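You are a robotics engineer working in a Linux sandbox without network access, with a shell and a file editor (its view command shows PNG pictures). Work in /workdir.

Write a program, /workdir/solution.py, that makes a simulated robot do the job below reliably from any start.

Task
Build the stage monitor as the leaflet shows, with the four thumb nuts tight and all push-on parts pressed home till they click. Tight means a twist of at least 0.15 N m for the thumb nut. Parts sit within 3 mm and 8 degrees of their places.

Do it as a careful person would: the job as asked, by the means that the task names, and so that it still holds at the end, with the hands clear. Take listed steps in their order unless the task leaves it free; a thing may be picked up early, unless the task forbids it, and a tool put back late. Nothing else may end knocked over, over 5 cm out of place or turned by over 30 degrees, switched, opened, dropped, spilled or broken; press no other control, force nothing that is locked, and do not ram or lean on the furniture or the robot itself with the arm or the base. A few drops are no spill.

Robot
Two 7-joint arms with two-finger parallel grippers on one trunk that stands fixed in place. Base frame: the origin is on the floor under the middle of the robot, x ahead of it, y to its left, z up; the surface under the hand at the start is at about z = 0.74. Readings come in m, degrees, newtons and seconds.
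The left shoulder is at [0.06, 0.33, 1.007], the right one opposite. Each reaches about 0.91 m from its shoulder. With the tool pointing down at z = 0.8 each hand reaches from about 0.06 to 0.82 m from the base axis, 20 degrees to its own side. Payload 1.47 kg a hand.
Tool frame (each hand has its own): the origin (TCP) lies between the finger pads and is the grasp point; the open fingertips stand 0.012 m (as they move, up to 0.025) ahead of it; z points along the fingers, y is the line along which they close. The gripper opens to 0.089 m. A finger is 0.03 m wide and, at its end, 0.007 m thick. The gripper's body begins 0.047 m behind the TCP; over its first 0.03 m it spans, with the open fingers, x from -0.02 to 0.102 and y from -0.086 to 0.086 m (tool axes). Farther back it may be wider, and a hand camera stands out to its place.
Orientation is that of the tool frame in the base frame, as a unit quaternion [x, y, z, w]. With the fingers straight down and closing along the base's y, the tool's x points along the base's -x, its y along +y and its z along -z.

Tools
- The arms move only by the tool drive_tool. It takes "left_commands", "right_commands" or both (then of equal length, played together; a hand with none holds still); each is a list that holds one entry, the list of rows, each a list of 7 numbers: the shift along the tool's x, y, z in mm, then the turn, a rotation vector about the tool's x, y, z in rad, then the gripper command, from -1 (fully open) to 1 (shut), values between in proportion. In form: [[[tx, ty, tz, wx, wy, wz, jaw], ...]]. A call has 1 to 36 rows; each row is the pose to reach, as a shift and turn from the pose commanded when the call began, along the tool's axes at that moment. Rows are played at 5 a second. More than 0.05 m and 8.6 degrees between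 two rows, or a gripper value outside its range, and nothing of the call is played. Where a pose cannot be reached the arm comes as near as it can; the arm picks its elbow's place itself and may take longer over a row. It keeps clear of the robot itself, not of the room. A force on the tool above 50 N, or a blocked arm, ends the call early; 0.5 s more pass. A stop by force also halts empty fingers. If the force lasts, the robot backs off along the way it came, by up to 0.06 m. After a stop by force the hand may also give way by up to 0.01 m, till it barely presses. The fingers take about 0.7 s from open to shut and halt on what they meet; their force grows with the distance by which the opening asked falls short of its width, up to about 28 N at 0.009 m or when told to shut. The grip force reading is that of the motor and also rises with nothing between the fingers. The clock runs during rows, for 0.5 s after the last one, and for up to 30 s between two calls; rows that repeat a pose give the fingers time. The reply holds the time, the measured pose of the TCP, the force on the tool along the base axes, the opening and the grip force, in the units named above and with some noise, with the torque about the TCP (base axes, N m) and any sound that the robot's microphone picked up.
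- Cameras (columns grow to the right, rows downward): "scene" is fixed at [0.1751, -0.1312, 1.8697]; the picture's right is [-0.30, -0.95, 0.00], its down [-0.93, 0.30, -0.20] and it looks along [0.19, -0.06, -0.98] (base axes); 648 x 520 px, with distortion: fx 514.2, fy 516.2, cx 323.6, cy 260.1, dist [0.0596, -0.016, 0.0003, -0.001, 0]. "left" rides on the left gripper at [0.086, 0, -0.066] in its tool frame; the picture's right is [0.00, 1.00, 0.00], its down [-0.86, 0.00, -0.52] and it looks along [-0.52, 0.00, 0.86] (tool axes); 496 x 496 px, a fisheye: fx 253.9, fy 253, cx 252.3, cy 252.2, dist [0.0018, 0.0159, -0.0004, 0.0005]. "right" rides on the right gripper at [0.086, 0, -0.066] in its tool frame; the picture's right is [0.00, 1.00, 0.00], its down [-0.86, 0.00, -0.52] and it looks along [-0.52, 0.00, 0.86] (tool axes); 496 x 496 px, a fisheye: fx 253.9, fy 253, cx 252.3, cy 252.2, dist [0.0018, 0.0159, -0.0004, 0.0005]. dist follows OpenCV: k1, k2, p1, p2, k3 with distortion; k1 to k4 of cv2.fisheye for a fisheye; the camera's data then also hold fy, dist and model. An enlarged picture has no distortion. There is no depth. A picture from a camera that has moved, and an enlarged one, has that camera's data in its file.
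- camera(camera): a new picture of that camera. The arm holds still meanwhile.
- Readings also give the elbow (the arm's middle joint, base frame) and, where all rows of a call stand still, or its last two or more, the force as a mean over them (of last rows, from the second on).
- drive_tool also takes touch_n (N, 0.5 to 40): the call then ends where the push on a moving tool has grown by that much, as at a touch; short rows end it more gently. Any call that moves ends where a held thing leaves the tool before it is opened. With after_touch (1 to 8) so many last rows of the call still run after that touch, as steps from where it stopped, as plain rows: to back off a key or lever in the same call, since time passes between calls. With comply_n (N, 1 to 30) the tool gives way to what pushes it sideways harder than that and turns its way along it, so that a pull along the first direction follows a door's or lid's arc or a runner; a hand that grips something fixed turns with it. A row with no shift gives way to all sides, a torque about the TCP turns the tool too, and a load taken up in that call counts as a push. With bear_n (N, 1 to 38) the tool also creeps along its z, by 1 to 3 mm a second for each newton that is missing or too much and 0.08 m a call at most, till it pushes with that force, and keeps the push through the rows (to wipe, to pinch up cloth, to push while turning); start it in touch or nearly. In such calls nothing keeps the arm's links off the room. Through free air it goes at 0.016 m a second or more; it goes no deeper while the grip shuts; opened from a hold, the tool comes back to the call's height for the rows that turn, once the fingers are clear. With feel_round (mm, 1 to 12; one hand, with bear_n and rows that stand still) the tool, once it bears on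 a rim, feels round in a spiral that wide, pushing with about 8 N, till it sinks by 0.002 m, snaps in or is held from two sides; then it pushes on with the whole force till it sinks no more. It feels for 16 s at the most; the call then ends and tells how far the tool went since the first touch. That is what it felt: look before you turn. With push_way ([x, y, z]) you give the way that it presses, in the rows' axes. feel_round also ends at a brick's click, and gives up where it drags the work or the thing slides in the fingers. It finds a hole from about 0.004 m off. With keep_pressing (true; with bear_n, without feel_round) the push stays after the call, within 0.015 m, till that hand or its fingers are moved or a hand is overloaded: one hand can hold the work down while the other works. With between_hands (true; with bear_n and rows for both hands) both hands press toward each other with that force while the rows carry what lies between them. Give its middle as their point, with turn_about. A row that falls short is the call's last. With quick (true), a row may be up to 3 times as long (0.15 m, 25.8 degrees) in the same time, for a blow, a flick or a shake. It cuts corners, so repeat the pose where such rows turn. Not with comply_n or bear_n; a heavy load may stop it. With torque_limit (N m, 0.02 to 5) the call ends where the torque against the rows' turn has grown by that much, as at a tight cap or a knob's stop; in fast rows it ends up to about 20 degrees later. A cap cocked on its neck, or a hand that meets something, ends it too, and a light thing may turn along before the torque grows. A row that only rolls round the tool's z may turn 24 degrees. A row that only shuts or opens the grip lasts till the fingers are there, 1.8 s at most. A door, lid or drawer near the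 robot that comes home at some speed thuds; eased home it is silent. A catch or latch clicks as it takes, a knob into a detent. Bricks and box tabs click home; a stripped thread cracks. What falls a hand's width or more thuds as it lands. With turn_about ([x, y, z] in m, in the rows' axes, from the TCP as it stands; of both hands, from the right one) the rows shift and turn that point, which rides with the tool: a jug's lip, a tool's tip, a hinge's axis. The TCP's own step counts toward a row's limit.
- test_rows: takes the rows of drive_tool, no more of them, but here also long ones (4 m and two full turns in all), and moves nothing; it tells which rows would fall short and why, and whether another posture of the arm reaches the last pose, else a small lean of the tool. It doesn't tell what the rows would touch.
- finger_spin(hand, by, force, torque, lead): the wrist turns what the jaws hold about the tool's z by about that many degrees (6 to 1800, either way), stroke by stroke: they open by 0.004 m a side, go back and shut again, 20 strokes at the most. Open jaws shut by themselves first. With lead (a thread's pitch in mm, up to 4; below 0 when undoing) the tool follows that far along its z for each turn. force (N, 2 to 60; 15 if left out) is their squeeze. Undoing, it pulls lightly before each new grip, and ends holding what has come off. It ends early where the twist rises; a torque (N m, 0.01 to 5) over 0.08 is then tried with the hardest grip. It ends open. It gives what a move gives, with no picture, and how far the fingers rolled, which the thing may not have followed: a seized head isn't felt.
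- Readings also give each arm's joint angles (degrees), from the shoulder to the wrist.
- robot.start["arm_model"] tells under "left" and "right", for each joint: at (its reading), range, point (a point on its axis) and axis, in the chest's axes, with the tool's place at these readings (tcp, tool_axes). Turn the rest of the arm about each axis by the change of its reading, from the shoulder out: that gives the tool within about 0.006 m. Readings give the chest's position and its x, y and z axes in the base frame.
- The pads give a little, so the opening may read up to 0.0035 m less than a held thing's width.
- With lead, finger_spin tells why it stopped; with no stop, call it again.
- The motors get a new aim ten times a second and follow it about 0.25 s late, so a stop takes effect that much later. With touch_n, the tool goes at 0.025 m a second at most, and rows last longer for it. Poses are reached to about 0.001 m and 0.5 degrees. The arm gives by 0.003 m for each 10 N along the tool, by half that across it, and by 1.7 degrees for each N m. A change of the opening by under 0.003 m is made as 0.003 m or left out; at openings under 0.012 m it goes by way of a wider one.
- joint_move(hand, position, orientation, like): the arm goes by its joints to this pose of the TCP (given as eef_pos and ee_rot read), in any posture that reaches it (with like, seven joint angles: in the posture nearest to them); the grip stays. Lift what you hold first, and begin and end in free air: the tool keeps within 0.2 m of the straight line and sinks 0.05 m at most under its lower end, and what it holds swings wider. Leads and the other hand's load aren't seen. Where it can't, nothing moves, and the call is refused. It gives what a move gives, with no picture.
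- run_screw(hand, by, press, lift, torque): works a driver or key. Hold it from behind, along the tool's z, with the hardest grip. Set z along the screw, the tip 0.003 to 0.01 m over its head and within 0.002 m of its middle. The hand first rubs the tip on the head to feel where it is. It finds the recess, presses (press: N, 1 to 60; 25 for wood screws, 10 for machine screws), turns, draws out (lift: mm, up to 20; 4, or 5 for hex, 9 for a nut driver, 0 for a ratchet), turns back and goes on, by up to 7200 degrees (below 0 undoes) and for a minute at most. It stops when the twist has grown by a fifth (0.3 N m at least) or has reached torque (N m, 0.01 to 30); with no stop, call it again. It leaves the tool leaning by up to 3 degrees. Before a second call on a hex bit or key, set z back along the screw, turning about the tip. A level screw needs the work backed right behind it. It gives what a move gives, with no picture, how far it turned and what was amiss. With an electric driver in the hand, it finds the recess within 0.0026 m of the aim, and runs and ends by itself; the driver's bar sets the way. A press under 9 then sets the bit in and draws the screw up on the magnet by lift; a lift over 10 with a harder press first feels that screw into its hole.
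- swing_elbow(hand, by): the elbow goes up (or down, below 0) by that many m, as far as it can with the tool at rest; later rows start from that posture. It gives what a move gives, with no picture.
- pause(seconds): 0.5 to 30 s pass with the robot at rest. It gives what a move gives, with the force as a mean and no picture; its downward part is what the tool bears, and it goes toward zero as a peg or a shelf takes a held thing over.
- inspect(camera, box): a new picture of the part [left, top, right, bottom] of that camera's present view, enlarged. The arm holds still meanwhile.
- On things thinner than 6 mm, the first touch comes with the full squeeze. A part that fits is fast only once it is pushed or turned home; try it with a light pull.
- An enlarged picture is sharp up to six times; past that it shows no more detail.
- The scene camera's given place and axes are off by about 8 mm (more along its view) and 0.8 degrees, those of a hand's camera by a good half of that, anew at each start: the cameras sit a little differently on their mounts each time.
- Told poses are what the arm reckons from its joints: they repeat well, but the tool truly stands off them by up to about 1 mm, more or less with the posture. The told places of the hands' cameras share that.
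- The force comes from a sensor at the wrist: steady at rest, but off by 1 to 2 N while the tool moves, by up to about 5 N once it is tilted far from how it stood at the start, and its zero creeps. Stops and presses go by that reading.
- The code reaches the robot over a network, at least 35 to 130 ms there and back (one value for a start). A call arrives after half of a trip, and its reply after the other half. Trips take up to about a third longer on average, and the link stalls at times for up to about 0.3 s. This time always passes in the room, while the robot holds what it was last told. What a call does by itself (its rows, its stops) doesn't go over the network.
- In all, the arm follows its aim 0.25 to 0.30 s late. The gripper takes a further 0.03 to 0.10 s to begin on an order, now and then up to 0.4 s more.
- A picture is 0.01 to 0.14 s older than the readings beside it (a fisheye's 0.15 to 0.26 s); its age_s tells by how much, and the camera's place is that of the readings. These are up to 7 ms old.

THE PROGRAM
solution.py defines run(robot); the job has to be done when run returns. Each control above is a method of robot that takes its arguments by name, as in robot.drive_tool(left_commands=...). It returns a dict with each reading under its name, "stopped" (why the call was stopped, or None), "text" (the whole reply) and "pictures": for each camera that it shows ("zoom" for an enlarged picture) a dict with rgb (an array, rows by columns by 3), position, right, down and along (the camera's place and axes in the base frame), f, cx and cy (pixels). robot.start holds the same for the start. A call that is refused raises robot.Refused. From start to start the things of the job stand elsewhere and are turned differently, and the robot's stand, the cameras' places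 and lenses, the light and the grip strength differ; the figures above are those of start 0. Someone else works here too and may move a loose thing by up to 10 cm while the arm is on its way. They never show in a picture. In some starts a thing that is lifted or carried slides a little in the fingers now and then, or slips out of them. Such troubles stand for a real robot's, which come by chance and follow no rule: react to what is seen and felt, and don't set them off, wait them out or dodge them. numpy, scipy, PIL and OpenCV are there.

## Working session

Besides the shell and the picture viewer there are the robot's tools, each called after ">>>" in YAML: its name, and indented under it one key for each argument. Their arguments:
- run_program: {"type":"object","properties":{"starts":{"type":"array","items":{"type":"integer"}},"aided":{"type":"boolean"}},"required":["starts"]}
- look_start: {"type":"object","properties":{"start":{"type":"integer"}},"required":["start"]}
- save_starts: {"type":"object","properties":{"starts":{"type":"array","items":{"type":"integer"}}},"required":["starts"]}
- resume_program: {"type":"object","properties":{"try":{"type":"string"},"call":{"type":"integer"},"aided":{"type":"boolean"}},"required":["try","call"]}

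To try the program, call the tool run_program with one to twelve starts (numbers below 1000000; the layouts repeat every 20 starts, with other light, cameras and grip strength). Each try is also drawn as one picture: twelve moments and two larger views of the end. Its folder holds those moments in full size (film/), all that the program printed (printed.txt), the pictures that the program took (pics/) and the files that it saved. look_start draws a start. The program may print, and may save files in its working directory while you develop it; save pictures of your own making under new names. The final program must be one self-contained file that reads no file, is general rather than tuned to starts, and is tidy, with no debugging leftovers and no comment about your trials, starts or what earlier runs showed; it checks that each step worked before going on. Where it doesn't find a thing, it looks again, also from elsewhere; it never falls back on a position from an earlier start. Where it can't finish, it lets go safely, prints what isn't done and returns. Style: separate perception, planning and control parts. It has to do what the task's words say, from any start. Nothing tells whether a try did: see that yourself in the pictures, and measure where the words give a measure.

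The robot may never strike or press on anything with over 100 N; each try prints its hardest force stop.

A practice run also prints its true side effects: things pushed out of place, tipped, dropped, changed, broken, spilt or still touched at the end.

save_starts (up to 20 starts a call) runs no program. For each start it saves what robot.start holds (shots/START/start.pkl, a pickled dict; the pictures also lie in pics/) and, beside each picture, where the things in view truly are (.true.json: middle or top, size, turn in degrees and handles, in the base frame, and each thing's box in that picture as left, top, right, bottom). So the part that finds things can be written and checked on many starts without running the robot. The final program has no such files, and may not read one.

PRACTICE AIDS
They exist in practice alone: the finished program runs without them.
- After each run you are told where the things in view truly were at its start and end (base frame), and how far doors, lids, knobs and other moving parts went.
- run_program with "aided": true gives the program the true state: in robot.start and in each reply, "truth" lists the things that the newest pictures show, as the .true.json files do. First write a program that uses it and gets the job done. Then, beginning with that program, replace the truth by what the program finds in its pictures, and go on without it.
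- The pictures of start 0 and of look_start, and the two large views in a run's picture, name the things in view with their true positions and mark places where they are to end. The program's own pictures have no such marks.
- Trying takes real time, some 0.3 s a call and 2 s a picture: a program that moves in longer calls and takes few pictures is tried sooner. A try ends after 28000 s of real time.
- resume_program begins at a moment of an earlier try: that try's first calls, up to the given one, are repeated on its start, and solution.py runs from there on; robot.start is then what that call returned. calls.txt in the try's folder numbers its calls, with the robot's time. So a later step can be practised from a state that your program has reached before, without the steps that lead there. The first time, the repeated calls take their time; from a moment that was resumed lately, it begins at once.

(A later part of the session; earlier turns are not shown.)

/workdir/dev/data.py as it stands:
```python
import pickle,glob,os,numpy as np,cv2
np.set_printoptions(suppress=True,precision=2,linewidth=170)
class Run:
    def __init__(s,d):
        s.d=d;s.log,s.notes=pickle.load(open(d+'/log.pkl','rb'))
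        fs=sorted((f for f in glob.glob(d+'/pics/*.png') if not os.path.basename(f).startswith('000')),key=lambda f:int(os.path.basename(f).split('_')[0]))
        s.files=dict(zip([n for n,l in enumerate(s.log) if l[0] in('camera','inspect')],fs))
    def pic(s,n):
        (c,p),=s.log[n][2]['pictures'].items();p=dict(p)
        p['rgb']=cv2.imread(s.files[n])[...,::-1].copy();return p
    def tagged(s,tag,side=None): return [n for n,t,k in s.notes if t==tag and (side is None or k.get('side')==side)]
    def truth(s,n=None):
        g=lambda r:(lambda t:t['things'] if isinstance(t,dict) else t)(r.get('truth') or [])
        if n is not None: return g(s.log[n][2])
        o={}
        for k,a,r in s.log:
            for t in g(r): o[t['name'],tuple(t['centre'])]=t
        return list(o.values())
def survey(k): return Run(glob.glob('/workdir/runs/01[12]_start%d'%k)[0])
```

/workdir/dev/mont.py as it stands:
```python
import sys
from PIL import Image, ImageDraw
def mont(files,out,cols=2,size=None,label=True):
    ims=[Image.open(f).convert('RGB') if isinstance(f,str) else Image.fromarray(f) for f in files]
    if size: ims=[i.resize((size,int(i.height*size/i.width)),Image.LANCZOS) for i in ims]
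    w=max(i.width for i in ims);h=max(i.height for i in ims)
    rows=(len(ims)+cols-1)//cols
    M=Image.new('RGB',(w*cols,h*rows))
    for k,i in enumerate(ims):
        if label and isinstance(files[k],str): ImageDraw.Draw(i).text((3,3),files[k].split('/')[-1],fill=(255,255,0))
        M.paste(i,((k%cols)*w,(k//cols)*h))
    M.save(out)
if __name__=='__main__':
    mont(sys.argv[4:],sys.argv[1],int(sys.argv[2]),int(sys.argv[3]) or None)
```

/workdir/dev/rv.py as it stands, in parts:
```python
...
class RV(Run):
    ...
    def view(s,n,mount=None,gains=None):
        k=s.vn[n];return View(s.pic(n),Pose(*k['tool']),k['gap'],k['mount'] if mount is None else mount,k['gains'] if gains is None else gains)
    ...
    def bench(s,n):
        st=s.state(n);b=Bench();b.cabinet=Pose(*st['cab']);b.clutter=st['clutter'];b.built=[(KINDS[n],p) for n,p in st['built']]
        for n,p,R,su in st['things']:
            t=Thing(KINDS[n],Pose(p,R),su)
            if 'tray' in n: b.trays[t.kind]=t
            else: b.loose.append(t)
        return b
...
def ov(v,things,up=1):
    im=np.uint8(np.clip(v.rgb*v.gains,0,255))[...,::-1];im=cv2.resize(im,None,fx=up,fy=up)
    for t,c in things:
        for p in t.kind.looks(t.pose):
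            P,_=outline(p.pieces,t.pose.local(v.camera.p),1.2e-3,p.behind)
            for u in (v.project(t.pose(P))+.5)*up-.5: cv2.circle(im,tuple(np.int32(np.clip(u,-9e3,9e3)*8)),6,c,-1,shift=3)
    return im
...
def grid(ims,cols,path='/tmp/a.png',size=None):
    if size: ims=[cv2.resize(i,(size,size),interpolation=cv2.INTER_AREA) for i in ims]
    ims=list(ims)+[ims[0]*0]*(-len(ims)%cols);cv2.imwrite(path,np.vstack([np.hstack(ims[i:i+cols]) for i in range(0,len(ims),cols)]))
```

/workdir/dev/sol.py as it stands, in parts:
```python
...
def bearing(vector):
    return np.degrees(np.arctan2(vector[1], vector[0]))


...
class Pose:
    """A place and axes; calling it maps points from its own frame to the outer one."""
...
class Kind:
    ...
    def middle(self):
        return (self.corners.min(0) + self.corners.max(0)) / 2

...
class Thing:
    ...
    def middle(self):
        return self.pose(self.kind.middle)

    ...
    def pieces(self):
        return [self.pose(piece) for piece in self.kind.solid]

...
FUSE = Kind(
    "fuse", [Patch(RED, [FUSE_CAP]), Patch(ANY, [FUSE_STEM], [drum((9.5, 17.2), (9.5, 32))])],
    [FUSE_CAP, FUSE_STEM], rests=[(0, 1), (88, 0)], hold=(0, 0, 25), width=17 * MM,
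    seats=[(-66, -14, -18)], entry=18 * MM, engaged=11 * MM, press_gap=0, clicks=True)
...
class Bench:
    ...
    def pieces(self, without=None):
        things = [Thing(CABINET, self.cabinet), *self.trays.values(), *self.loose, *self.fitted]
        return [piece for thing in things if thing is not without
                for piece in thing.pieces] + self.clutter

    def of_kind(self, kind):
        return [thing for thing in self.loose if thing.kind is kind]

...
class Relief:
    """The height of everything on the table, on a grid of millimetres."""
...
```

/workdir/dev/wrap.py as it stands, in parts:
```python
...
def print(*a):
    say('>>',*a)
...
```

View /workdir/runs/016_start9/film.png

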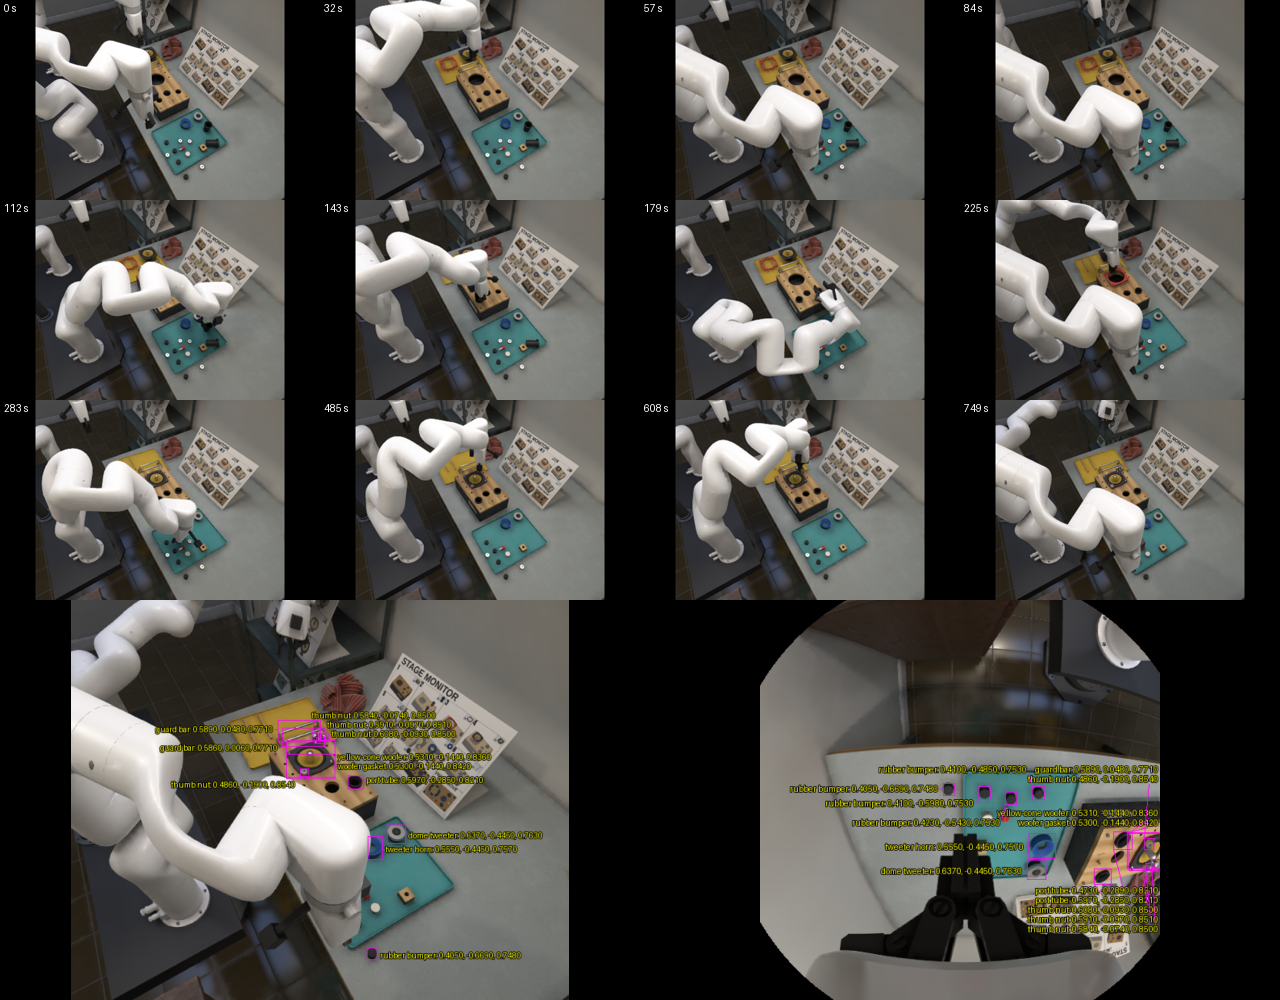

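```bash
cd /workdir/runs; for k in 5 7 8; do echo "-- $k"; sed -n '/==== guard bar (0, 85/,$p' 016_start$k/log.txt | grep "^#\|heard" | cut -c1-150 | head -22; done; echo; grep -B4 -A6 "row 1 steps" 016_start7/log.txt | cut -c1-170 | head -20; cd ../dev; python3 - <<'EOF'
from rv import *
ims=[]
for k in (0,2,10,6):
    r=RV('016_start%d'%k);n=[n for n,t,s in r.notes if t=='state' and len(s['built'])==12][0]
    b=r.bench(n);print(k,[(t.middle,round(t.tilt),round(bearing(t.pose.axis)),round(t.support,2)) for t in b.of_kind(FUSE)])
    b0=r.bench(120);t=b0.of_kind(FUSE)[0];print('  first',t.middle,t.tilt,t.support)
    R=Relief(b.pieces(without=None));im=cv2.cvtColor(np.uint8(np.clip((R.heights-.74)*6000,0,255)),cv2.COLOR_GRAY2BGR)
    for p in t.pieces: cv2.polylines(im,[cv2.convexHull(np.int32((p[:,:2]-R.CORNER)*1e3))],True,(0,0,255))
    c=np.int32((t.middle[:2]-R.CORNER)*1e3);ims.append(cv2.resize(im[c[1]-75:c[1]+75,c[0]-75:c[0]+75],None,fx=2,fy=2))
    a=[(m,q) for m,q in r.adj if q['kind']=='fuse' and np.linalg.norm(Thing(FUSE,Pose(*q['b'])).middle-t.middle)<.002][0]
    ims.append(cv2.resize(ov(r.view(a[1]['views'][-1]),[(t,(0,255,0))]),(300,300)))
grid(ims,4)
EOF
```

```text
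-- 5
-- 7
# ==== guard bar (0, 85, -11) call 455
# PICK l [570 -46 771] t0 c2.6(g1.2 p0.0 u1.3) gap20 h175/179 t12/12 lift1.9
# sight guard bar [461] s0.85 [0.0 -0.3 -0.0] [-0.0 -0.0 -0.1] at [570.5 -46.3 770.8] t0
# sight guard bar [461, 465] s0.84 [0.2 -0.2 0.3] [0.1 0.2 -0.0] at [570.7 -46.5 771.1] t0
#    feel 5 short -0.5 side [-0.8 0.5] 
# sight_cabinet cabinet [470] s0.29 [-0.5 -0.3 -0.3] [0.0 0.0 0.0] at [537.7 -299.0 798.2] t0
# sight_load guard bar [471] s0.92 [-0.2 0.3 -0.0] [-0.0 -0.1 0.1] at [541.3 -213.9 868.4] t0
#    feel 4 short 1.3 side [0.8 0.1] 
#    IN guard bar 0 1.7
# >> guard bar: the fingers cannot get onto it
# search [0.54 -0.21 0.74] missing [] weak ['guard bar 0.55 [811 -371 746]']
# >> guard bar: no hand can get a grip on it
# search [0.54 -0.21 0.74] missing [] weak ['guard bar 0.54 [808 -394 746]']
# >> guard bar: no hand can get a grip on it
# search [0.54 -0.21 0.74] missing [] weak ['guard bar 0.54 [808 -391 751]']
# >> guard bar: no hand can get a grip on it
# search [0.54 -0.21 0.74] missing [] weak ['guard bar 0.50 [811 -376 746]']
# >> guard bar: no hand can get a grip on it
# search [0.54 -0.21 0.74] missing [] weak ['guard bar 0.49 [811 -376 746]']
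# >> guard bar: no hand can get a grip on it
# search [0.54 -0.21 0.74] missing [] weak ['guard bar 0.51 [811 -376 746]']
# >> guard bar: no hand can get a grip on it
-- 8
# ==== guard bar (0, 85, -11) call 444
# >> guard bar: no hand can get a grip on it
# search [0.44 -0.12 0.74] missing ['guard bar'] weak []
# search [0.43 0.14 0.74] missing [] weak ['guard bar 0.49 [486 70 756]']
# PICK l [486 70 756] t109 c0.0(g0.8 p0.0 u0.0) gap20 h-179/0 t0/45 lift0.0
# sight guard bar [481] s0.20 [-1.1 -0.2 -0.0] [0.4 0.2 0.4] at [484.8 69.5 756.1] t108
# >> guard bar: it is no longer where it was
# search [0.49 0.07 0.74] missing [] weak ['guard bar 0.48 [739 -83 751]']
# >> guard bar: no hand can get a grip on it
# search [0.49 0.07 0.74] missing [] weak ['guard bar 0.48 [739 -83 751]']
# >> guard bar: no hand can get a grip on it
# search [0.49 0.07 0.74] missing [] weak ['guard bar 0.48 [739 -83 751]']
# >> guard bar: no hand can get a grip on it
# search [0.49 0.07 0.74] missing [] weak ['guard bar 0.49 [739 -83 751]']
# >> guard bar: no hand can get a grip on it
# search [0.49 0.07 0.74] missing [] weak ['guard bar 0.48 [739 -86 751]']
# >> guard bar: no hand can get a grip on it
# >> Stopped: the guard bar could not be fitted
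# wall 2936 sim 1514 calls 536

125 160 r drive p [663.8, -718.0, 783.8] h-92 t5 F [0, 0, 0] gap 52.0 {'touch_n': 5}  
#    feel 5 short -0.3 side [0.0 0.0] 
126 161 r drive p [663.9, -718.0, 784.0] h-92 t5 F [-1, 0, 0] gap 41.1   
127 164 r drive p [649.2, -651.4, 830.3] h-55 t15 F [0, -1, 0] gap 41.1   ['right hand out of reach, approached as far as the arm can: row 10 (row 10: the arm is stretche
# REFUSED drive_tool row 1 steps farther than a row can; nothing moved
# >> port tube: the right arm refused a move: row 1 steps farther than a row can; nothing moved
128 167 r drive p [661.9, -717.8, 796.8] h-92 t6 F [0, 0, -1] gap 41.1   
129 170 r drive p [661.8, -718.0, 784.0] h-92 t6 F [0, 0, 0] gap 41.1 {'touch_n': 4} TOUCH 
#    feel 4 short 3.2 side [-0.1 -0.2] T
130 171 r drive p [661.8, -718.0, 784.0] h-92 t6 F [0, 0, 0] gap 52.0   
131 173 r drive p [619.8, -691.4, 944.3] h-92 t6 F [0, 0, 0] gap 52.0   
132 176 r joint p [651.0, -676.2, 1004.9] h-180 t8 F [0, 0, 0] gap 52.0   
0 [(array([ 0.48, -0.61,  0.75]), 90, 61, np.float64(0.92))]
  first [ 0.48 -0.61  0.75] 89.35090276473625 0.9192422731804588
2 [(array([ 0.65, -0.49,  0.75]), 90, -63, np.float64(1.0))]Traceback (most recent call last):
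  File "<stdin>", line 6, in <module>
  File "/workdir/dev/rv.py", line 14, in bench
    st=s.state(n);b=Bench();b.cabinet=Pose(*st['cab']);b.clutter=st['clutter'];b.built=[(KINDS[n],p) for n,p in st['built']]
  File "/workdir/dev/rv.py", line 12, in state
    st=[k for m,t,k in s.notes if t=='state' and m<=n][-1];return st
       ~~~~~~~~~~~~~~~~~~~~~~~~~~~~~~~~~~~~~~~~~~~~~~~^^^^
IndexError: list index out of range
```

View /tmp/a.png

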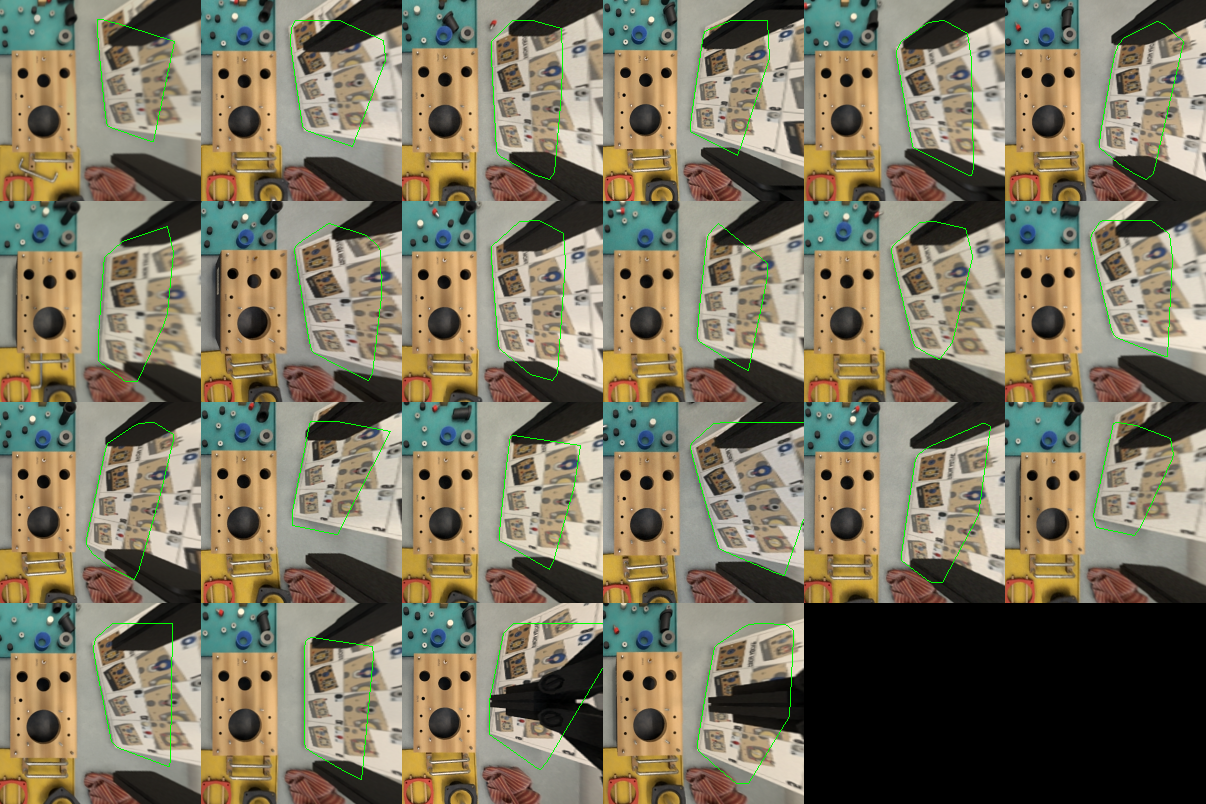

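```bash
cd /workdir; wc -l src/*.py dev/*.py; cat src/a_geometry.py src/b_things.py
```

```text
   111 src/a_geometry.py
   286 src/b_things.py
   195 src/c1_view.py
   120 src/c2_find.py
   161 src/c3_bench.py
    84 src/d1_kin.py
   298 src/d2_plan.py
   127 src/e_hand.py
    92 src/f_scout.py
   265 src/g_job.py
    48 dev/ba.py
   100 dev/base.py
    19 dev/data.py
    19 dev/draw.py
     6 dev/ed.py
    51 dev/exp_collect.py
    31 dev/exp_shape.py
    24 dev/fake.py
    14 dev/mont.py
    55 dev/probe.py
    36 dev/rv.py
  1739 dev/sol.py
    22 dev/t_bar.py
    14 dev/t_board.py
    16 dev/t_cal.py
    46 dev/t_dims.py
    46 dev/t_dims2.py
    19 dev/t_match.py
     7 dev/t_mos.py
    43 dev/t_plan.py
    10 dev/t_relay.py
    12 dev/t_show.py
    23 dev/t_survey.py
    12 dev/t_tmp.py
    19 dev/t_tray.py
    32 dev/t_ver.py
    84 dev/vis.py
    42 dev/wrap.py
  4328 total
"""Builds the stage monitor of the leaflet with a two-armed robot.

Sections: geometry, the things of the job, perception, planning, control, the job.
Lengths are in metres and angles in degrees unless a name or a factor says otherwise.
"""
import itertools
from dataclasses import dataclass
from functools import cache, cached_property

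import cv2
import numpy as np
from scipy import ndimage
from scipy.spatial import ConvexHull
from scipy.spatial.transform import Rotation

# ======================================================================================
# Geometry
# ======================================================================================

MM = 1e-3
UP = np.array([0.0, 0.0, 1.0])


def unit(vectors):
    vectors = np.asarray(vectors, float)
    return vectors / np.maximum(np.linalg.norm(vectors, axis=-1, keepdims=True), 1e-12)


def turn(rotvec):
    """Rotation matrix of a rotation vector in radians."""
    return cv2.Rodrigues(np.asarray(rotvec, float))[0]


def turn_z(angle):
    return turn(UP * np.radians(angle))


def turn_onto(a, b):
    """The shortest rotation that takes the direction a to the direction b."""
    axis = np.cross(a, b)
    if np.linalg.norm(axis) < 1e-9:
        axis = np.cross(a, np.roll(a, 1) + [0.3, -0.2, 0.1])
    return turn(unit(axis) * np.radians(angle_between(a, b)))


def angle_between(a, b):
    return np.degrees(np.arccos(np.clip(unit(a) @ unit(b), -1, 1)))


def bearing(vector):
    return np.degrees(np.arctan2(vector[1], vector[0]))


def wrap(angle):
    return (angle + 180) % 360 - 180


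def facing(heading, tilt=0.0, roll=0.0):
    """Tool axes with the fingers down and the camera's side toward the heading.

    A positive tilt raises the camera's side; roll leans the tool along its closing line.
    """
    down = turn_z(heading) @ np.diag([1.0, -1.0, -1.0])
    return down @ Rotation.from_euler("yx", [tilt, roll], degrees=True).as_matrix()


class Pose:
    """A place and axes; calling it maps points from its own frame to the outer one."""

    def __init__(self, p=(0, 0, 0), R=np.eye(3)):
        self.p, self.R = np.array(p, float), np.array(R, float)

    def __call__(self, points):
        return np.asarray(points) @ self.R.T + self.p

    def __matmul__(self, other):
        return Pose(self(other.p), self.R @ other.R)

    def local(self, points):
        return (np.asarray(points) - self.p) @ self.R

    def inverse(self):
        return Pose(-self.p @ self.R, self.R.T)

    def shifted(self, shift):
        return Pose(self.p + shift, self.R)

    def at_height(self, z):
        return Pose([self.p[0], self.p[1], z], self.R)

    def nudged(self, twist):
        """Shifted by twist[:3] and turned by twist[3:], both along its own axes."""
        return self @ Pose(twist[:3], turn(twist[3:6]))

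    @property
    def axis(self):
        return self.R[:, 2]

    @property
    def heading(self):
        return bearing(self.R[:, 0])


def line(start, goal, step, swing=8.0):
    """Evenly spaced poses that lead from start to goal."""
    twist = Rotation.from_matrix(start.R.T @ goal.R).as_rotvec()
    count = max(np.linalg.norm(goal.p - start.p) / step, np.degrees(np.linalg.norm(twist)) / swing)
    shares = np.linspace(0, 1, int(count) + 2)[1:]
    return [Pose(start.p + (goal.p - start.p) * s, start.R @ turn(twist * s)) for s in shares]


# ======================================================================================
# The things of the job
# ======================================================================================

TABLE = 0.74
CABINET_TOP = TABLE + 0.1
TRAY_FLOOR = TABLE + 0.005
WOOD = np.array([195.0, 155.0, 105.0])  # pictures are balanced so that the baffle has this colour


@dataclass(frozen=True)
class Tone:
    """Turns colours into a number that is high on one material; 0.1 is a faint step."""
    measure: object
    least: float = -9.0  # the material never reads lower than this
    signed: bool = True  # if not, there are three numbers, and any change in them counts

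    def __neg__(self):
        return Tone(lambda rgb: -self.measure(rgb))


def hue(weights, least):
    """A tone that does not depend on brightness."""
    return Tone(lambda rgb: rgb @ np.float32(weights) / (rgb.sum(-1) + 30), least)


ANY = Tone(lambda rgb: np.log(rgb + 20) / 2, signed=False)
DARK = Tone(lambda rgb: -np.log(rgb.max(-1) + 15) / 2, -2.42)
PALE = Tone(lambda rgb: np.log(rgb.min(-1) + 15) / 2, 2.2)
GLEAM = Tone(lambda rgb: np.maximum(PALE.measure(rgb), 2.33) * 1.5, 3.5)
WOODY = Tone(lambda rgb: rgb @ np.float32([1, 0, -0.5]) / 120, 0.2)
BLUE = hue((0, -1.5, 1.5), 0.1)
RED = hue((1.3, -1.6, 0.3), 0.15)
YELLOW = hue((0.5, 1, -1.5), 0.2)
TEAL = hue((-1.6, 0.8, 0.8), 0.08)


# Shapes are convex pieces, each given by its corners; their arguments are in millimetres.
def ring(radius, z, x=0, y=0, count=48):
    a = np.linspace(0, 2 * np.pi, count, endpoint=False)
    return np.c_[x + radius * np.cos(a), y + radius * np.sin(a), np.full(count, z)] * MM


def drum(*profile, x=0, y=0):
    """A body of revolution through (radius, height) pairs."""
    return np.vstack([ring(radius, z, x, y) for radius, z in profile])


def block(xs, ys, zs):
    return np.array(list(itertools.product(xs, ys, zs))) * MM


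def rod(start, end, radius):
    circle = ring(radius, 0, count=16) @ turn_onto(UP, np.subtract(end, start)).T
    return np.vstack([circle + np.array(point) * MM for point in (start, end)])


def lugged_plate(*heights):
    """The outline that gasket and woofer share."""
    return np.vstack([ring(radius, z, x, y) for z in heights
                      for x, y, radius in [(0, 0, 58), *((x, y, 9) for x, y in LUGS)]])


def bent_bar(radius, foot):
    bend = [(60 + 12 * np.cos(a), 0, 29 + 12 * np.sin(a)) for a in np.linspace(0, np.pi / 2, 3)]
    path = [(72, 0, foot), *bend]
    path += [(-x, y, z) for x, y, z in path[::-1]]
    return [rod(start, end, radius) for start, end in zip(path, path[1:])]


@dataclass
class Patch:
    """Convex pieces whose joint outline shows in a tone."""
    tone: Tone
    pieces: list
    behind: list = ()  # pieces that may hide some of that outline
    slack: float = 1.0  # above 1 for a gleam, whose edges shift with the light


@dataclass(eq=False)
class Kind:
    """A kind of thing, in its own frame: the origin under its middle, z up as it is fitted."""
    name: str
    patches: list
    solid: list
    lying: list = ()  # other patches, if it looks different on its side
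    count: int = 1
    grain: float = 1.3 * MM  # the pixel size at which it is searched for
    symmetry: float = 0  # the turn about z that leaves it alike; 0 for a round thing
    rests: list = ((0, 0),)  # how it may lie: (tilt about x, mm that a rack lifts it)
    hold: tuple = ()  # the point, in mm, on which the pads close
    headings: tuple = (0,)  # of the tool as it holds, beyond those that symmetry gives
    width: float = 0  # of what the pads close on
    depth: float = 4.5 * MM  # how far the fingertips reach past the hold
    seats: list = ()  # in mm: a part's places on the cabinet, or a tray's places for the bars
    entry: float = 0  # how far above its seat it begins to engage
    engaged: float = 0  # below this height above its seat it has surely found its way in
    press_gap: float = None  # the opening at which the fingertips bear on its top
    clicks: bool = False
    side: str = "right"  # of the cabinet, where it is looked for first

    def looks(self, pose):
        return self.lying if self.lying and pose.axis[2] < 0.7 else self.patches

    @cached_property
    def corners(self):
        return np.vstack(self.solid)

    @cached_property
    def middle(self):
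        return (self.corners.min(0) + self.corners.max(0)) / 2

    @cached_property
    def core(self):
        """The middle of its longest piece."""
        return max(self.solid, key=lambda piece: np.ptp(piece, axis=0).max()).mean(0)

    @cached_property
    def size(self):
        return np.linalg.norm(self.corners - self.middle, axis=1).max()


@dataclass(eq=False)
class Thing:
    kind: Kind
    pose: Pose
    support: float = 1.0  # the share of its outline that the pictures bear out

    @property
    def middle(self):
        return self.pose(self.kind.middle)

    @property
    def tilt(self):
        return angle_between(self.pose.axis, UP)

    @property
    def pieces(self):
        return [self.pose(piece) for piece in self.kind.solid]

    @property
    def foot(self):
        return self.pose(self.kind.corners)[:, 2].min()


LUGS = [(-45, -45), (45, 45), (-45, 45), (45, -45)]
STUDS = [(x, y + 62) for x, y in LUGS]
CORNER_PINS = [(-79, -134), (79, -134), (79, 134), (-79, 134)]
HOLES = [(0, 62, 49), (0, -60, 20.5), (-62, -82, 16.2), (62, -82, 16.2), (-66, -14, 5.2),
         (-72, 39, 4.2), (-72, 85, 4.2), (72, 39, 4.2), (72, 85, 4.2)]

CABINET = Kind(
    "cabinet", grain=4 * MM, symmetry=360,
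    patches=[Patch(WOODY, [block((-95, 95), (-150, 150), (0,))]),
             *(Patch(-WOODY, [ring(r, 0, x, y)]) for x, y, r in HOLES)],
    solid=[block((-95, 95), (-150, 150), (-100, 0)), drum((3, 0), (3, 12.5), y=-124),
           *(drum((2.5, 0), (2.5, 17), x=x, y=y) for x, y in STUDS),
           *(drum((4, 0), (4, 8.5), x=x, y=y) for x, y in CORNER_PINS)])


def tray(name, tone, racks, seats=()):
    rims = [*(block((-160, 160), (y * 119, y * 125), (0, 12)) for y in (-1, 1)),
            *(block((x * 154, x * 160), (-125, 125), (0, 12)) for x in (-1, 1))]
    return Kind(name, [Patch(tone, [block((-160, 160), (-125, 125), (0, 11))]),
                       *(Patch(-tone, [rack]) for rack in racks)],
                [block((-160, 160), (-125, 125), (0, 5)), *rims, *racks],
                grain=4 * MM, symmetry=360, seats=seats)


TRAYS = {
    "right": tray("teal tray", TEAL, [block((15, 45), (-100, -70), (5, 24))]),
    "left": tray("yellow tray", YELLOW,
                 [*(block((x - 11, x + 11), (-107, -37), (5, 19)) for x in (-27, 117)),
                  *(block((x - 4, x + 4), (-22, 114), (5, 13)) for x in (-104, -49))],
                 seats=[(45, -52, 8), (45, -92, 8)])}

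TUBE_SOLID = [drum((15, 0), (16, 3), (16, 49)), drum((21, 48.5), (21, 58.5))]
TUBE = Kind(
    "port tube", [Patch(DARK, TUBE_SOLID)], TUBE_SOLID, count=2, grain=2.5 * MM,
    rests=[(0, 0), (84, 0), (180, 0)], hold=(0, 0, 53.5), width=42 * MM,
    seats=[(-62, -82, -48.5), (62, -82, -48.5)], entry=48.5 * MM, engaged=25 * MM,
    press_gap=28 * MM)

GASKET = Kind(
    "gasket",
    [Patch(RED, [lugged_plate(0, 5)]), Patch(-RED, [ring(48, 5)]),
     *(Patch(ANY, [ring(3.3, 5, x, y)]) for x, y in LUGS)],
    [lugged_plate(0, 5)], grain=2.5 * MM, symmetry=90, rests=[(0, 0), (0, 8)],
    hold=(0, 51.5, 2.5), headings=(0, 180), width=11 * MM, depth=3.5 * MM,
    seats=[(0, 62, 0)], entry=17 * MM, engaged=5 * MM, side="left")

WOOFER_PLUG = drum((11, 45), (11, 64), (8, 71), (2, 74))
WOOFER = Kind(
    "woofer",
    [Patch(DARK, [lugged_plate(47, 50)]), Patch(YELLOW, [ring(38.2, 49.7)], [WOOFER_PLUG]),
     *(Patch(ANY, [ring(3.3, 50, x, y)], [WOOFER_PLUG]) for x, y in LUGS)],
    [lugged_plate(46, 50), drum((30, 0), (46, 46)), WOOFER_PLUG], grain=2.5 * MM, symmetry=90,
    hold=(0, 0, 58), headings=range(0, 90, 15), width=22 * MM, depth=6 * MM,
    seats=[(0, 62, -41)], entry=41 * MM, engaged=4 * MM, side="left")

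NUT_SOLID = [drum((10, 0), (10, 10.8), (9.5, 11.7))]
NUT = Kind(
    "thumb nut",
    [Patch(ANY, [ring(9.6, 11.7)]), Patch(ANY, [ring(2.7, 11.7)]), Patch(ANY, NUT_SOLID)],
    NUT_SOLID, count=4, grain=1.1 * MM, hold=(0, 0, 7.5), width=21 * MM, depth=4 * MM,
    seats=[(x, y, 8.5) for x, y in STUDS], entry=8.5 * MM, engaged=6.9 * MM)

TWEETER_FLANGE = drum((25, 17.5), (25, 28), (23.7, 29.7))
TWEETER = Kind(
    "tweeter",
    [Patch(ANY, [ring(23.7, 29.7)]),
     Patch(DARK, [drum((12, 29.7), (10.4, 32.2), (6, 35), (0.5, 36))]),
     Patch(DARK, [drum((18.5, 0), (18.5, 17.5))], [TWEETER_FLANGE * (1.04, 1.04, 1)])],
    [drum((19, 0), (19, 17.5)), TWEETER_FLANGE], grain=1.8 * MM,
    hold=(0, 0, 24), width=50 * MM, depth=5 * MM, seats=[(0, -60, -19)], entry=19 * MM,
    engaged=10 * MM, press_gap=28 * MM)

HORN_SOLID = [drum((28.8, 0), (29, 24.2))]
HORN = Kind(
    "horn", [Patch(BLUE, HORN_SOLID)], HORN_SOLID, grain=2 * MM, hold=(0, 0, 16),
    width=58 * MM, depth=7 * MM, seats=[(0, -60, 0)], entry=16 * MM, engaged=8 * MM,
    press_gap=47 * MM, clicks=True)

BAR_SOLID = [*bent_bar(5, 13), *(drum((2, 0), (4, 4), (4, 11), x=x) for x in (-72, 72)),
             *(drum((7, 11), (7, 13), x=x) for x in (-72, 72))]
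BAR = Kind(
    "guard bar",
    [Patch(ANY, BAR_SOLID[3:4], BAR_SOLID[2:5:2]),
     Patch(ANY, [*BAR_SOLID[:3], BAR_SOLID[10]], BAR_SOLID[3:4]),
     Patch(ANY, [*BAR_SOLID[4:7], BAR_SOLID[9]], BAR_SOLID[3:4])],
    BAR_SOLID, count=2, grain=2 * MM, symmetry=180,
    rests=[(94, 0), (-94, 0), (110, 0), (-110, 0)],
    lying=[Patch(GLEAM, bent_bar(2.7, 3), slack=2), Patch(ANY, BAR_SOLID[7:], BAR_SOLID[:7], 1.3)],
    hold=(30, 0, 41), headings=(0, 180), width=10 * MM, depth=7 * MM,
    seats=[(0, 39, -11), (0, 85, -11)], entry=11 * MM, engaged=8 * MM,
    press_gap=0, clicks=True, side="left")

FUSE_CAP, FUSE_STEM = drum((8.5, 18.2), (8.5, 32)), drum((3, 0), (5, 3), (5, 18.2))
FUSE = Kind(
    "fuse", [Patch(RED, [FUSE_CAP]), Patch(ANY, [FUSE_STEM], [drum((9.5, 17.2), (9.5, 32))])],
    [FUSE_CAP, FUSE_STEM], rests=[(0, 1), (88, 0)], hold=(0, 0, 25), width=17 * MM,
    seats=[(-66, -14, -18)], entry=18 * MM, engaged=11 * MM, press_gap=0, clicks=True)

KNOB_SOLID = [drum((11.5, 0), (11.5, 16.3))]
KNOB = Kind(
    "level knob", [Patch(PALE, [ring(11.4, 16.3)]), Patch(ANY, KNOB_SOLID)], KNOB_SOLID,
    hold=(0, 0, 10), width=23 * MM, depth=5 * MM, seats=[(0, -124, 2)],
    entry=10.5 * MM, engaged=7 * MM, press_gap=0, clicks=True)

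BUMPER_SOLID = [drum((11.1, 0), (11, 8.5), (10.7, 13.3))]
BUMPER = Kind(
    "bumper", [Patch(DARK, BUMPER_SOLID)], BUMPER_SOLID, count=4, hold=(0, 0, 8),
    width=22 * MM, seats=[(x, y, 0) for x, y in CORNER_PINS], entry=8.5 * MM, engaged=6.5 * MM,
    press_gap=0, clicks=True)

LEAFLET_ORDER = [TUBE, GASKET, WOOFER, NUT, TWEETER, HORN, BAR, FUSE, KNOB, BUMPER]
SEARCH_ORDER = [WOOFER, GASKET, BAR, HORN, TUBE, TWEETER, FUSE, NUT, KNOB, BUMPER]

FULL_GAP = 0.0889
LENS = np.array([0.086, 0, -0.066])  # in the tool's frame, as are the pieces below
HAND_BODY = [
    np.vstack([block((-22, 27), (-54, 54), (-45,)), block((-40, 40), (-50, 50), (-150,))]),
    drum((42, -150), (42, -185)), drum((42, -185), (60, -215), (60, -290)),
    block((-61, -30), (-22, 22), (-79, -122)),
    np.vstack([block((68, 108), (-19, 19), (-80,)), block((92,), (-19, 19), (-62, -102)),
               block((35,), (-8, 8), (-112, -130))])]


def fingertip(gap):
    """How far the fingertips stand ahead of the TCP; they swing on 55 mm links."""
    return np.sqrt(0.055 ** 2 - (gap / 2 - 0.009) ** 2) - 0.03


def finger_pieces(gap):
    """Convex pieces that cover both fingers."""
    y, z = gap / 2 / MM, fingertip(gap) / MM
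    pad = block((-15, 15), (y, y + 7), (z, z - 42))
    backing = block((-9, 9), (y, y + 14), (z - 8, z - 42))
    inner_link = np.vstack([block((-16, 16), (y + 2, y + 16), (z - 40,)),
                            block((-16, 16), (10, 28), (-60,))])
    outer_link = np.vstack([block((-8, 8), (y + 6, y + 18), (z - 42,)),
                            block((-8, 8), (40, 54 + 0.75 * y), (z - 66, z - 82))])
    return [piece * (1, side, 1) for piece in (pad, backing, inner_link, outer_link)
            for side in (1, -1)]
```

```bash
cd /workdir; cat src/g_job.py
```

```text
@dataclass
class Load:
    """A part in a hand: its pose in the tool's frame, and the move that it is on."""
    hand: Hand
    held: Pose
    move: Move

    @property
    def kind(self):
        return self.move.thing.kind

    @property
    def thing(self):
        return Thing(self.kind, self.hand.pose @ self.held)

    @property
    def shape(self):
        return self.held(skin(self.kind.solid, 0.008))


class Builder:
    """Takes the parts to their seats and fastens them."""

    TRIES = 7
    NUT_TORQUE, NUT_PITCH = 0.22, 0.8

    def __init__(self, robot):
        self.bench = Bench()
        self.crew = Crew(robot, self.bench)
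        self.scout, self.planner = Scout(self.crew), self.crew.planner
        self.load, self.last_seen = None, None

    def build(self):
        self.scout.get_bearings()
        for kind in LEAFLET_ORDER:
            for place in kind.seats:
                self.fit(kind, place)

    def fit(self, kind, place):
        for attempt in range(self.TRIES):
            self.planner.daring = 0.5 * attempt
            try:
                self.scout.find([kind], self.last_seen)
                self.fetch(kind, place)
                hand = self.insert(place)
                self.fasten(hand, kind, place)
                self.bench.built.append((kind, place))
                return
            except Mishap as mishap:
                print(f"{kind.name}: {mishap}")
                self.recover()
        raise Mishap(f"the {kind.name} could not be fitted")

    def fetch(self, kind, place):
        """Takes up a part of the kind in a grip that can bring it to its seat."""
        things, seat = self.bench.of_kind(kind), self.bench.seat(place)
        if not things:
            raise Mishap("it is nowhere to be seen")
        move = None
        for thing in things:
            if kind is not BAR or thing.tilt < 45:
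                move = self.planner.to_seat(thing, seat, bound=move.cost if move else 8 + 3 * self.planner.daring) or move
        if move:
            return self.pick(move)
        for thing in things:
            if kind is BAR:
                relay = self.planner.relay(thing, seat)
                if relay:
                    self.pick(relay[0])
                    return self.hand_over(relay[1])
            elif move := self.planner.detour(thing, seat):
                self.pick(move)
                self.set_down(move.aim, move.put.joints)
                return self.fetch(kind, place)
        self.bench.loose = [thing for thing in self.bench.loose if thing not in things]
        raise Mishap("no hand can get a grip on it")

    def sight(self, hand, thing, views):
        """The thing as a new look shows it, together with earlier views."""
        hand.look()
        views.append(hand.camera.close_up(thing))
        now = refine(thing, views, 4 * MM)
        if now.support < max(0.55 * thing.support, 0.3):
            raise Mishap("it is no longer where it was")
        return Thing(thing.kind, now.pose, thing.support)

    def pick(self, move):
        hand, thing, kind = self.crew.call(move.side), move.thing, move.thing.kind
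        hold = thing.pose(np.array(kind.hold) * MM)
        self.last_seen = thing.middle

        def grip_pose(now):
            twist = now.pose.R @ thing.pose.R.T
            spin = turn_z(np.degrees(np.arctan2(twist[1, 0] - twist[0, 1], twist[0, 0] + twist[1, 1])))
            return Pose(now.pose(np.array(kind.hold) * MM), spin) @ move.pick.tool.shifted(-hold)

        self.crew.rise(hand)
        hand.set_gap(move.grip.gap)
        self.crew.swing(hand, *self.planner.gate(move.side, move.pick.tool, move.grip.gap))
        views = []
        try:
            now = self.sight(hand, thing, views)
            clear = thing.pose(kind.corners)[:, 2].max() - hold[2] + kind.depth + 0.012
            self.crew.carry(hand, grip_pose(now).shifted(UP * clear), move.pick.joints)
            now = self.sight(hand, now, views)
        finally:
            self.bench.loose.remove(thing)
        tool = grip_pose(now)
        if hand.feel(tool, 5):
            if hand.pose.p[2] > tool.p[2] + 3.5 * MM:
                raise Mishap("the fingers met something on the way down")
            hand.glide(hand.pose.shifted(UP * MM))
        self.grip(hand, now, move)

    def grip(self, hand, thing, move):
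        hand.set_gap(0)
        held = hand.pose.inverse() @ thing.pose
        if not hand.holds(thing.kind):
            hand.set_gap(move.grip.gap)
            raise Mishap("the fingers did not close on it")
        planned = move.pick.tool.inverse() @ move.thing.pose
        hold = np.array(thing.kind.hold) * MM
        self.load = Load(hand, held.shifted((0, (planned(hold) - held(hold))[1], 0)), move)

    def carry(self, goal, joints):
        """Takes the load to that pose."""
        load = self.load
        self.crew.carry(load.hand, goal @ load.held.inverse(), joints, load.shape)
        self.check_load()

    def check_load(self):
        if not self.load.hand.holds(self.load.kind):
            raise Mishap("it slipped out of the fingers")

    def sight_load(self, view, spread):
        """Takes anew how the load sits in the fingers."""
        load = self.load
        pivot = load.hand.pose @ Pose((0, 0, fingertip(load.kind.width) - load.kind.depth))
        now = adjust(load.thing, [view], pivot, spread, 3 * MM)
        load.held = load.hand.pose.inverse() @ now.pose
        return now.support

    def let_go(self):
        load, self.load = self.load, None
        self.last_seen = load.thing.middle
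        load.hand.set_gap(load.move.grip.gap)

    def set_down(self, pose, joints):
        """Lays the load down at that pose, and finds it there."""
        load = self.load
        self.carry(pose.shifted(UP * 0.012), joints)
        load.hand.feel(load.hand.pose.shifted(-UP * 0.016), 4)
        self.let_go()
        self.scout.find([load.kind], self.last_seen)

    def hand_over(self, move):
        """Holds up the bar that is in one hand, and takes it with the other."""
        giver = self.load
        self.carry(giver.move.aim, giver.move.put.joints)
        giver.hand.look()
        self.sight_load(giver.hand.camera.close_up(giver.thing), (3, 1, 1, 10, 3, 1))
        giver.hand.glide(giver.move.aim @ giver.held.inverse())
        hand, thing = self.crew.hands[move.side], giver.thing
        hand.parked = False
        hand.set_gap(move.grip.gap)
        standoff = move.pick.tool @ Pose((0, 0, -0.09))
        hand.swing(standoff, move.pick.joints)
        views = []
        for back in (0.03, 0):
            hand.look()
            views.append(hand.camera.close_up(thing))
            thing = adjust(thing, views, hand.pose.inverse().inverse(), (3, 3, 3, 4, 2, 2), 4 * MM)
            if hand.feel(thing.pose @ move.grip.tool @ Pose((0, 0, -back)), 5, 5 * MM):
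                hand.glide(standoff)
                raise Mishap("the hands met")
        self.grip(hand, thing, move)
        giver.hand.set_gap(giver.move.grip.gap)
        giver.hand.glide(giver.hand.pose @ Pose((0, 0, -0.07)))
        self.crew.park(giver.hand)

    def insert(self, place):
        """Lets the load down into its seat and lets go; gives the hand."""
        load, bench = self.load, self.bench
        hand, kind, move = load.hand, load.kind, load.move
        aim = bench.cabinet.inverse() @ move.aim
        for attempt in range(5):
            self.carry((bench.cabinet @ aim).shifted(UP * (kind.entry + 0.006)), move.put.joints)
            wide = hand.look()
            view = hand.camera.close_up(load.thing)
            bench.sight_cabinet([wide], bench.seat(place).p)
            self.sight_load(view, (3, 1, 0.7, 1.5, 4, 3))
            tool = bench.cabinet @ aim @ load.held.inverse()
            hand.glide(tool.shifted(UP * (kind.entry + 0.003)))
            hand.feel(tool.shifted(UP * (move.put.lift - 1.5 * MM)), 4, 2 * MM)
            self.check_load()
            if hand.pose.p[2] - tool.p[2] > kind.engaged and (attempt or kind is not GASKET):
                hand.feel_round(8, 3 * MM)
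                say('   round short', (hand.pose.p - tool.p) / MM)
                self.check_load()
            if hand.pose.p[2] - tool.p[2] < kind.engaged:
                say('   IN', kind.name, attempt, round((hand.pose.p - tool.p)[2] / MM, 1))
                self.let_go()
                return hand
            hand.glide(tool.shifted(UP * (kind.entry + 0.006)))
        raise Mishap("it does not go into its seat")

    def fasten(self, hand, kind, place):
        thing = Thing(kind, self.bench.seat(place))
        if kind is NUT:
            self.tighten(hand, thing)
        elif kind.press_gap is not None:
            self.press_home(hand, thing)
        self.inspect(hand, thing)

    def tighten(self, hand, nut):
        upright = gripping(NUT, facing(hand.pose.heading), NUT.hold)
        upright = upright.shifted(self.last_seen - NUT.middle)
        error = hand.pose.inverse() @ upright
        if np.linalg.norm(error.p) > 0.8 * MM or angle_between(error.axis, UP) > 1.5:
            hand.glide(upright, 0.01)
        if not any(hand.screw(1800, self.NUT_TORQUE, self.NUT_PITCH) for _ in range(4)):
            raise Mishap("it turns without getting tight")

    def press_home(self, hand, thing):
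        kind, stance = thing.kind, self.planner.pressing(hand.side, thing)
        if stance is None:
            raise Mishap("the fingers cannot get onto it")
        hand.glide(hand.pose.shifted(UP * 0.03))
        if abs(hand.joints - stance.joints).max() > 60:
            self.crew.swing(hand, *self.planner.gate(hand.side, stance.tool, kind.press_gap))
        hand.set_gap(kind.press_gap)
        self.crew.carry(hand, stance.tool.shifted(UP * 0.016), stance.joints)
        hand.feel(stance.tool.shifted(-UP * 0.004), 4, 2 * MM)
        for force in (20, 32, 40):
            hand.feel(stance.tool.shifted(-UP * 0.018), force, MM)
            if hand.clicks or not kind.clicks:
                break
        hand.glide(stance.tool.shifted(UP * 0.005))
        hand.feel(stance.tool.shifted(-UP * 0.004), 4, MM)
        clicks, hand.clicks = hand.clicks, 0
        say('press', kind.name, 'clicks', clicks, 'high', round((hand.pose.p[2] - stance.tool.p[2]) / MM, 1))

    def inspect(self, hand, thing):
        self.crew.rise(hand)
        hand.look()
        refine(thing, [hand.camera.close_up(thing)], 3 * MM)

    def recover(self):
        if self.load and self.load.hand.holds(self.load.kind):
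            self.set_down(self.load.move.thing.pose, self.load.move.pick.joints)
        elif self.load:
            self.let_go()

    def stand_clear(self):
        for hand in self.crew.hands.values():
            self.crew.rise(hand)


def run(robot):
    builder = Builder(robot)
    try:
        builder.build()
    except Mishap as mishap:
        print(f"Stopped: {mishap}")
    builder.stand_clear()
```

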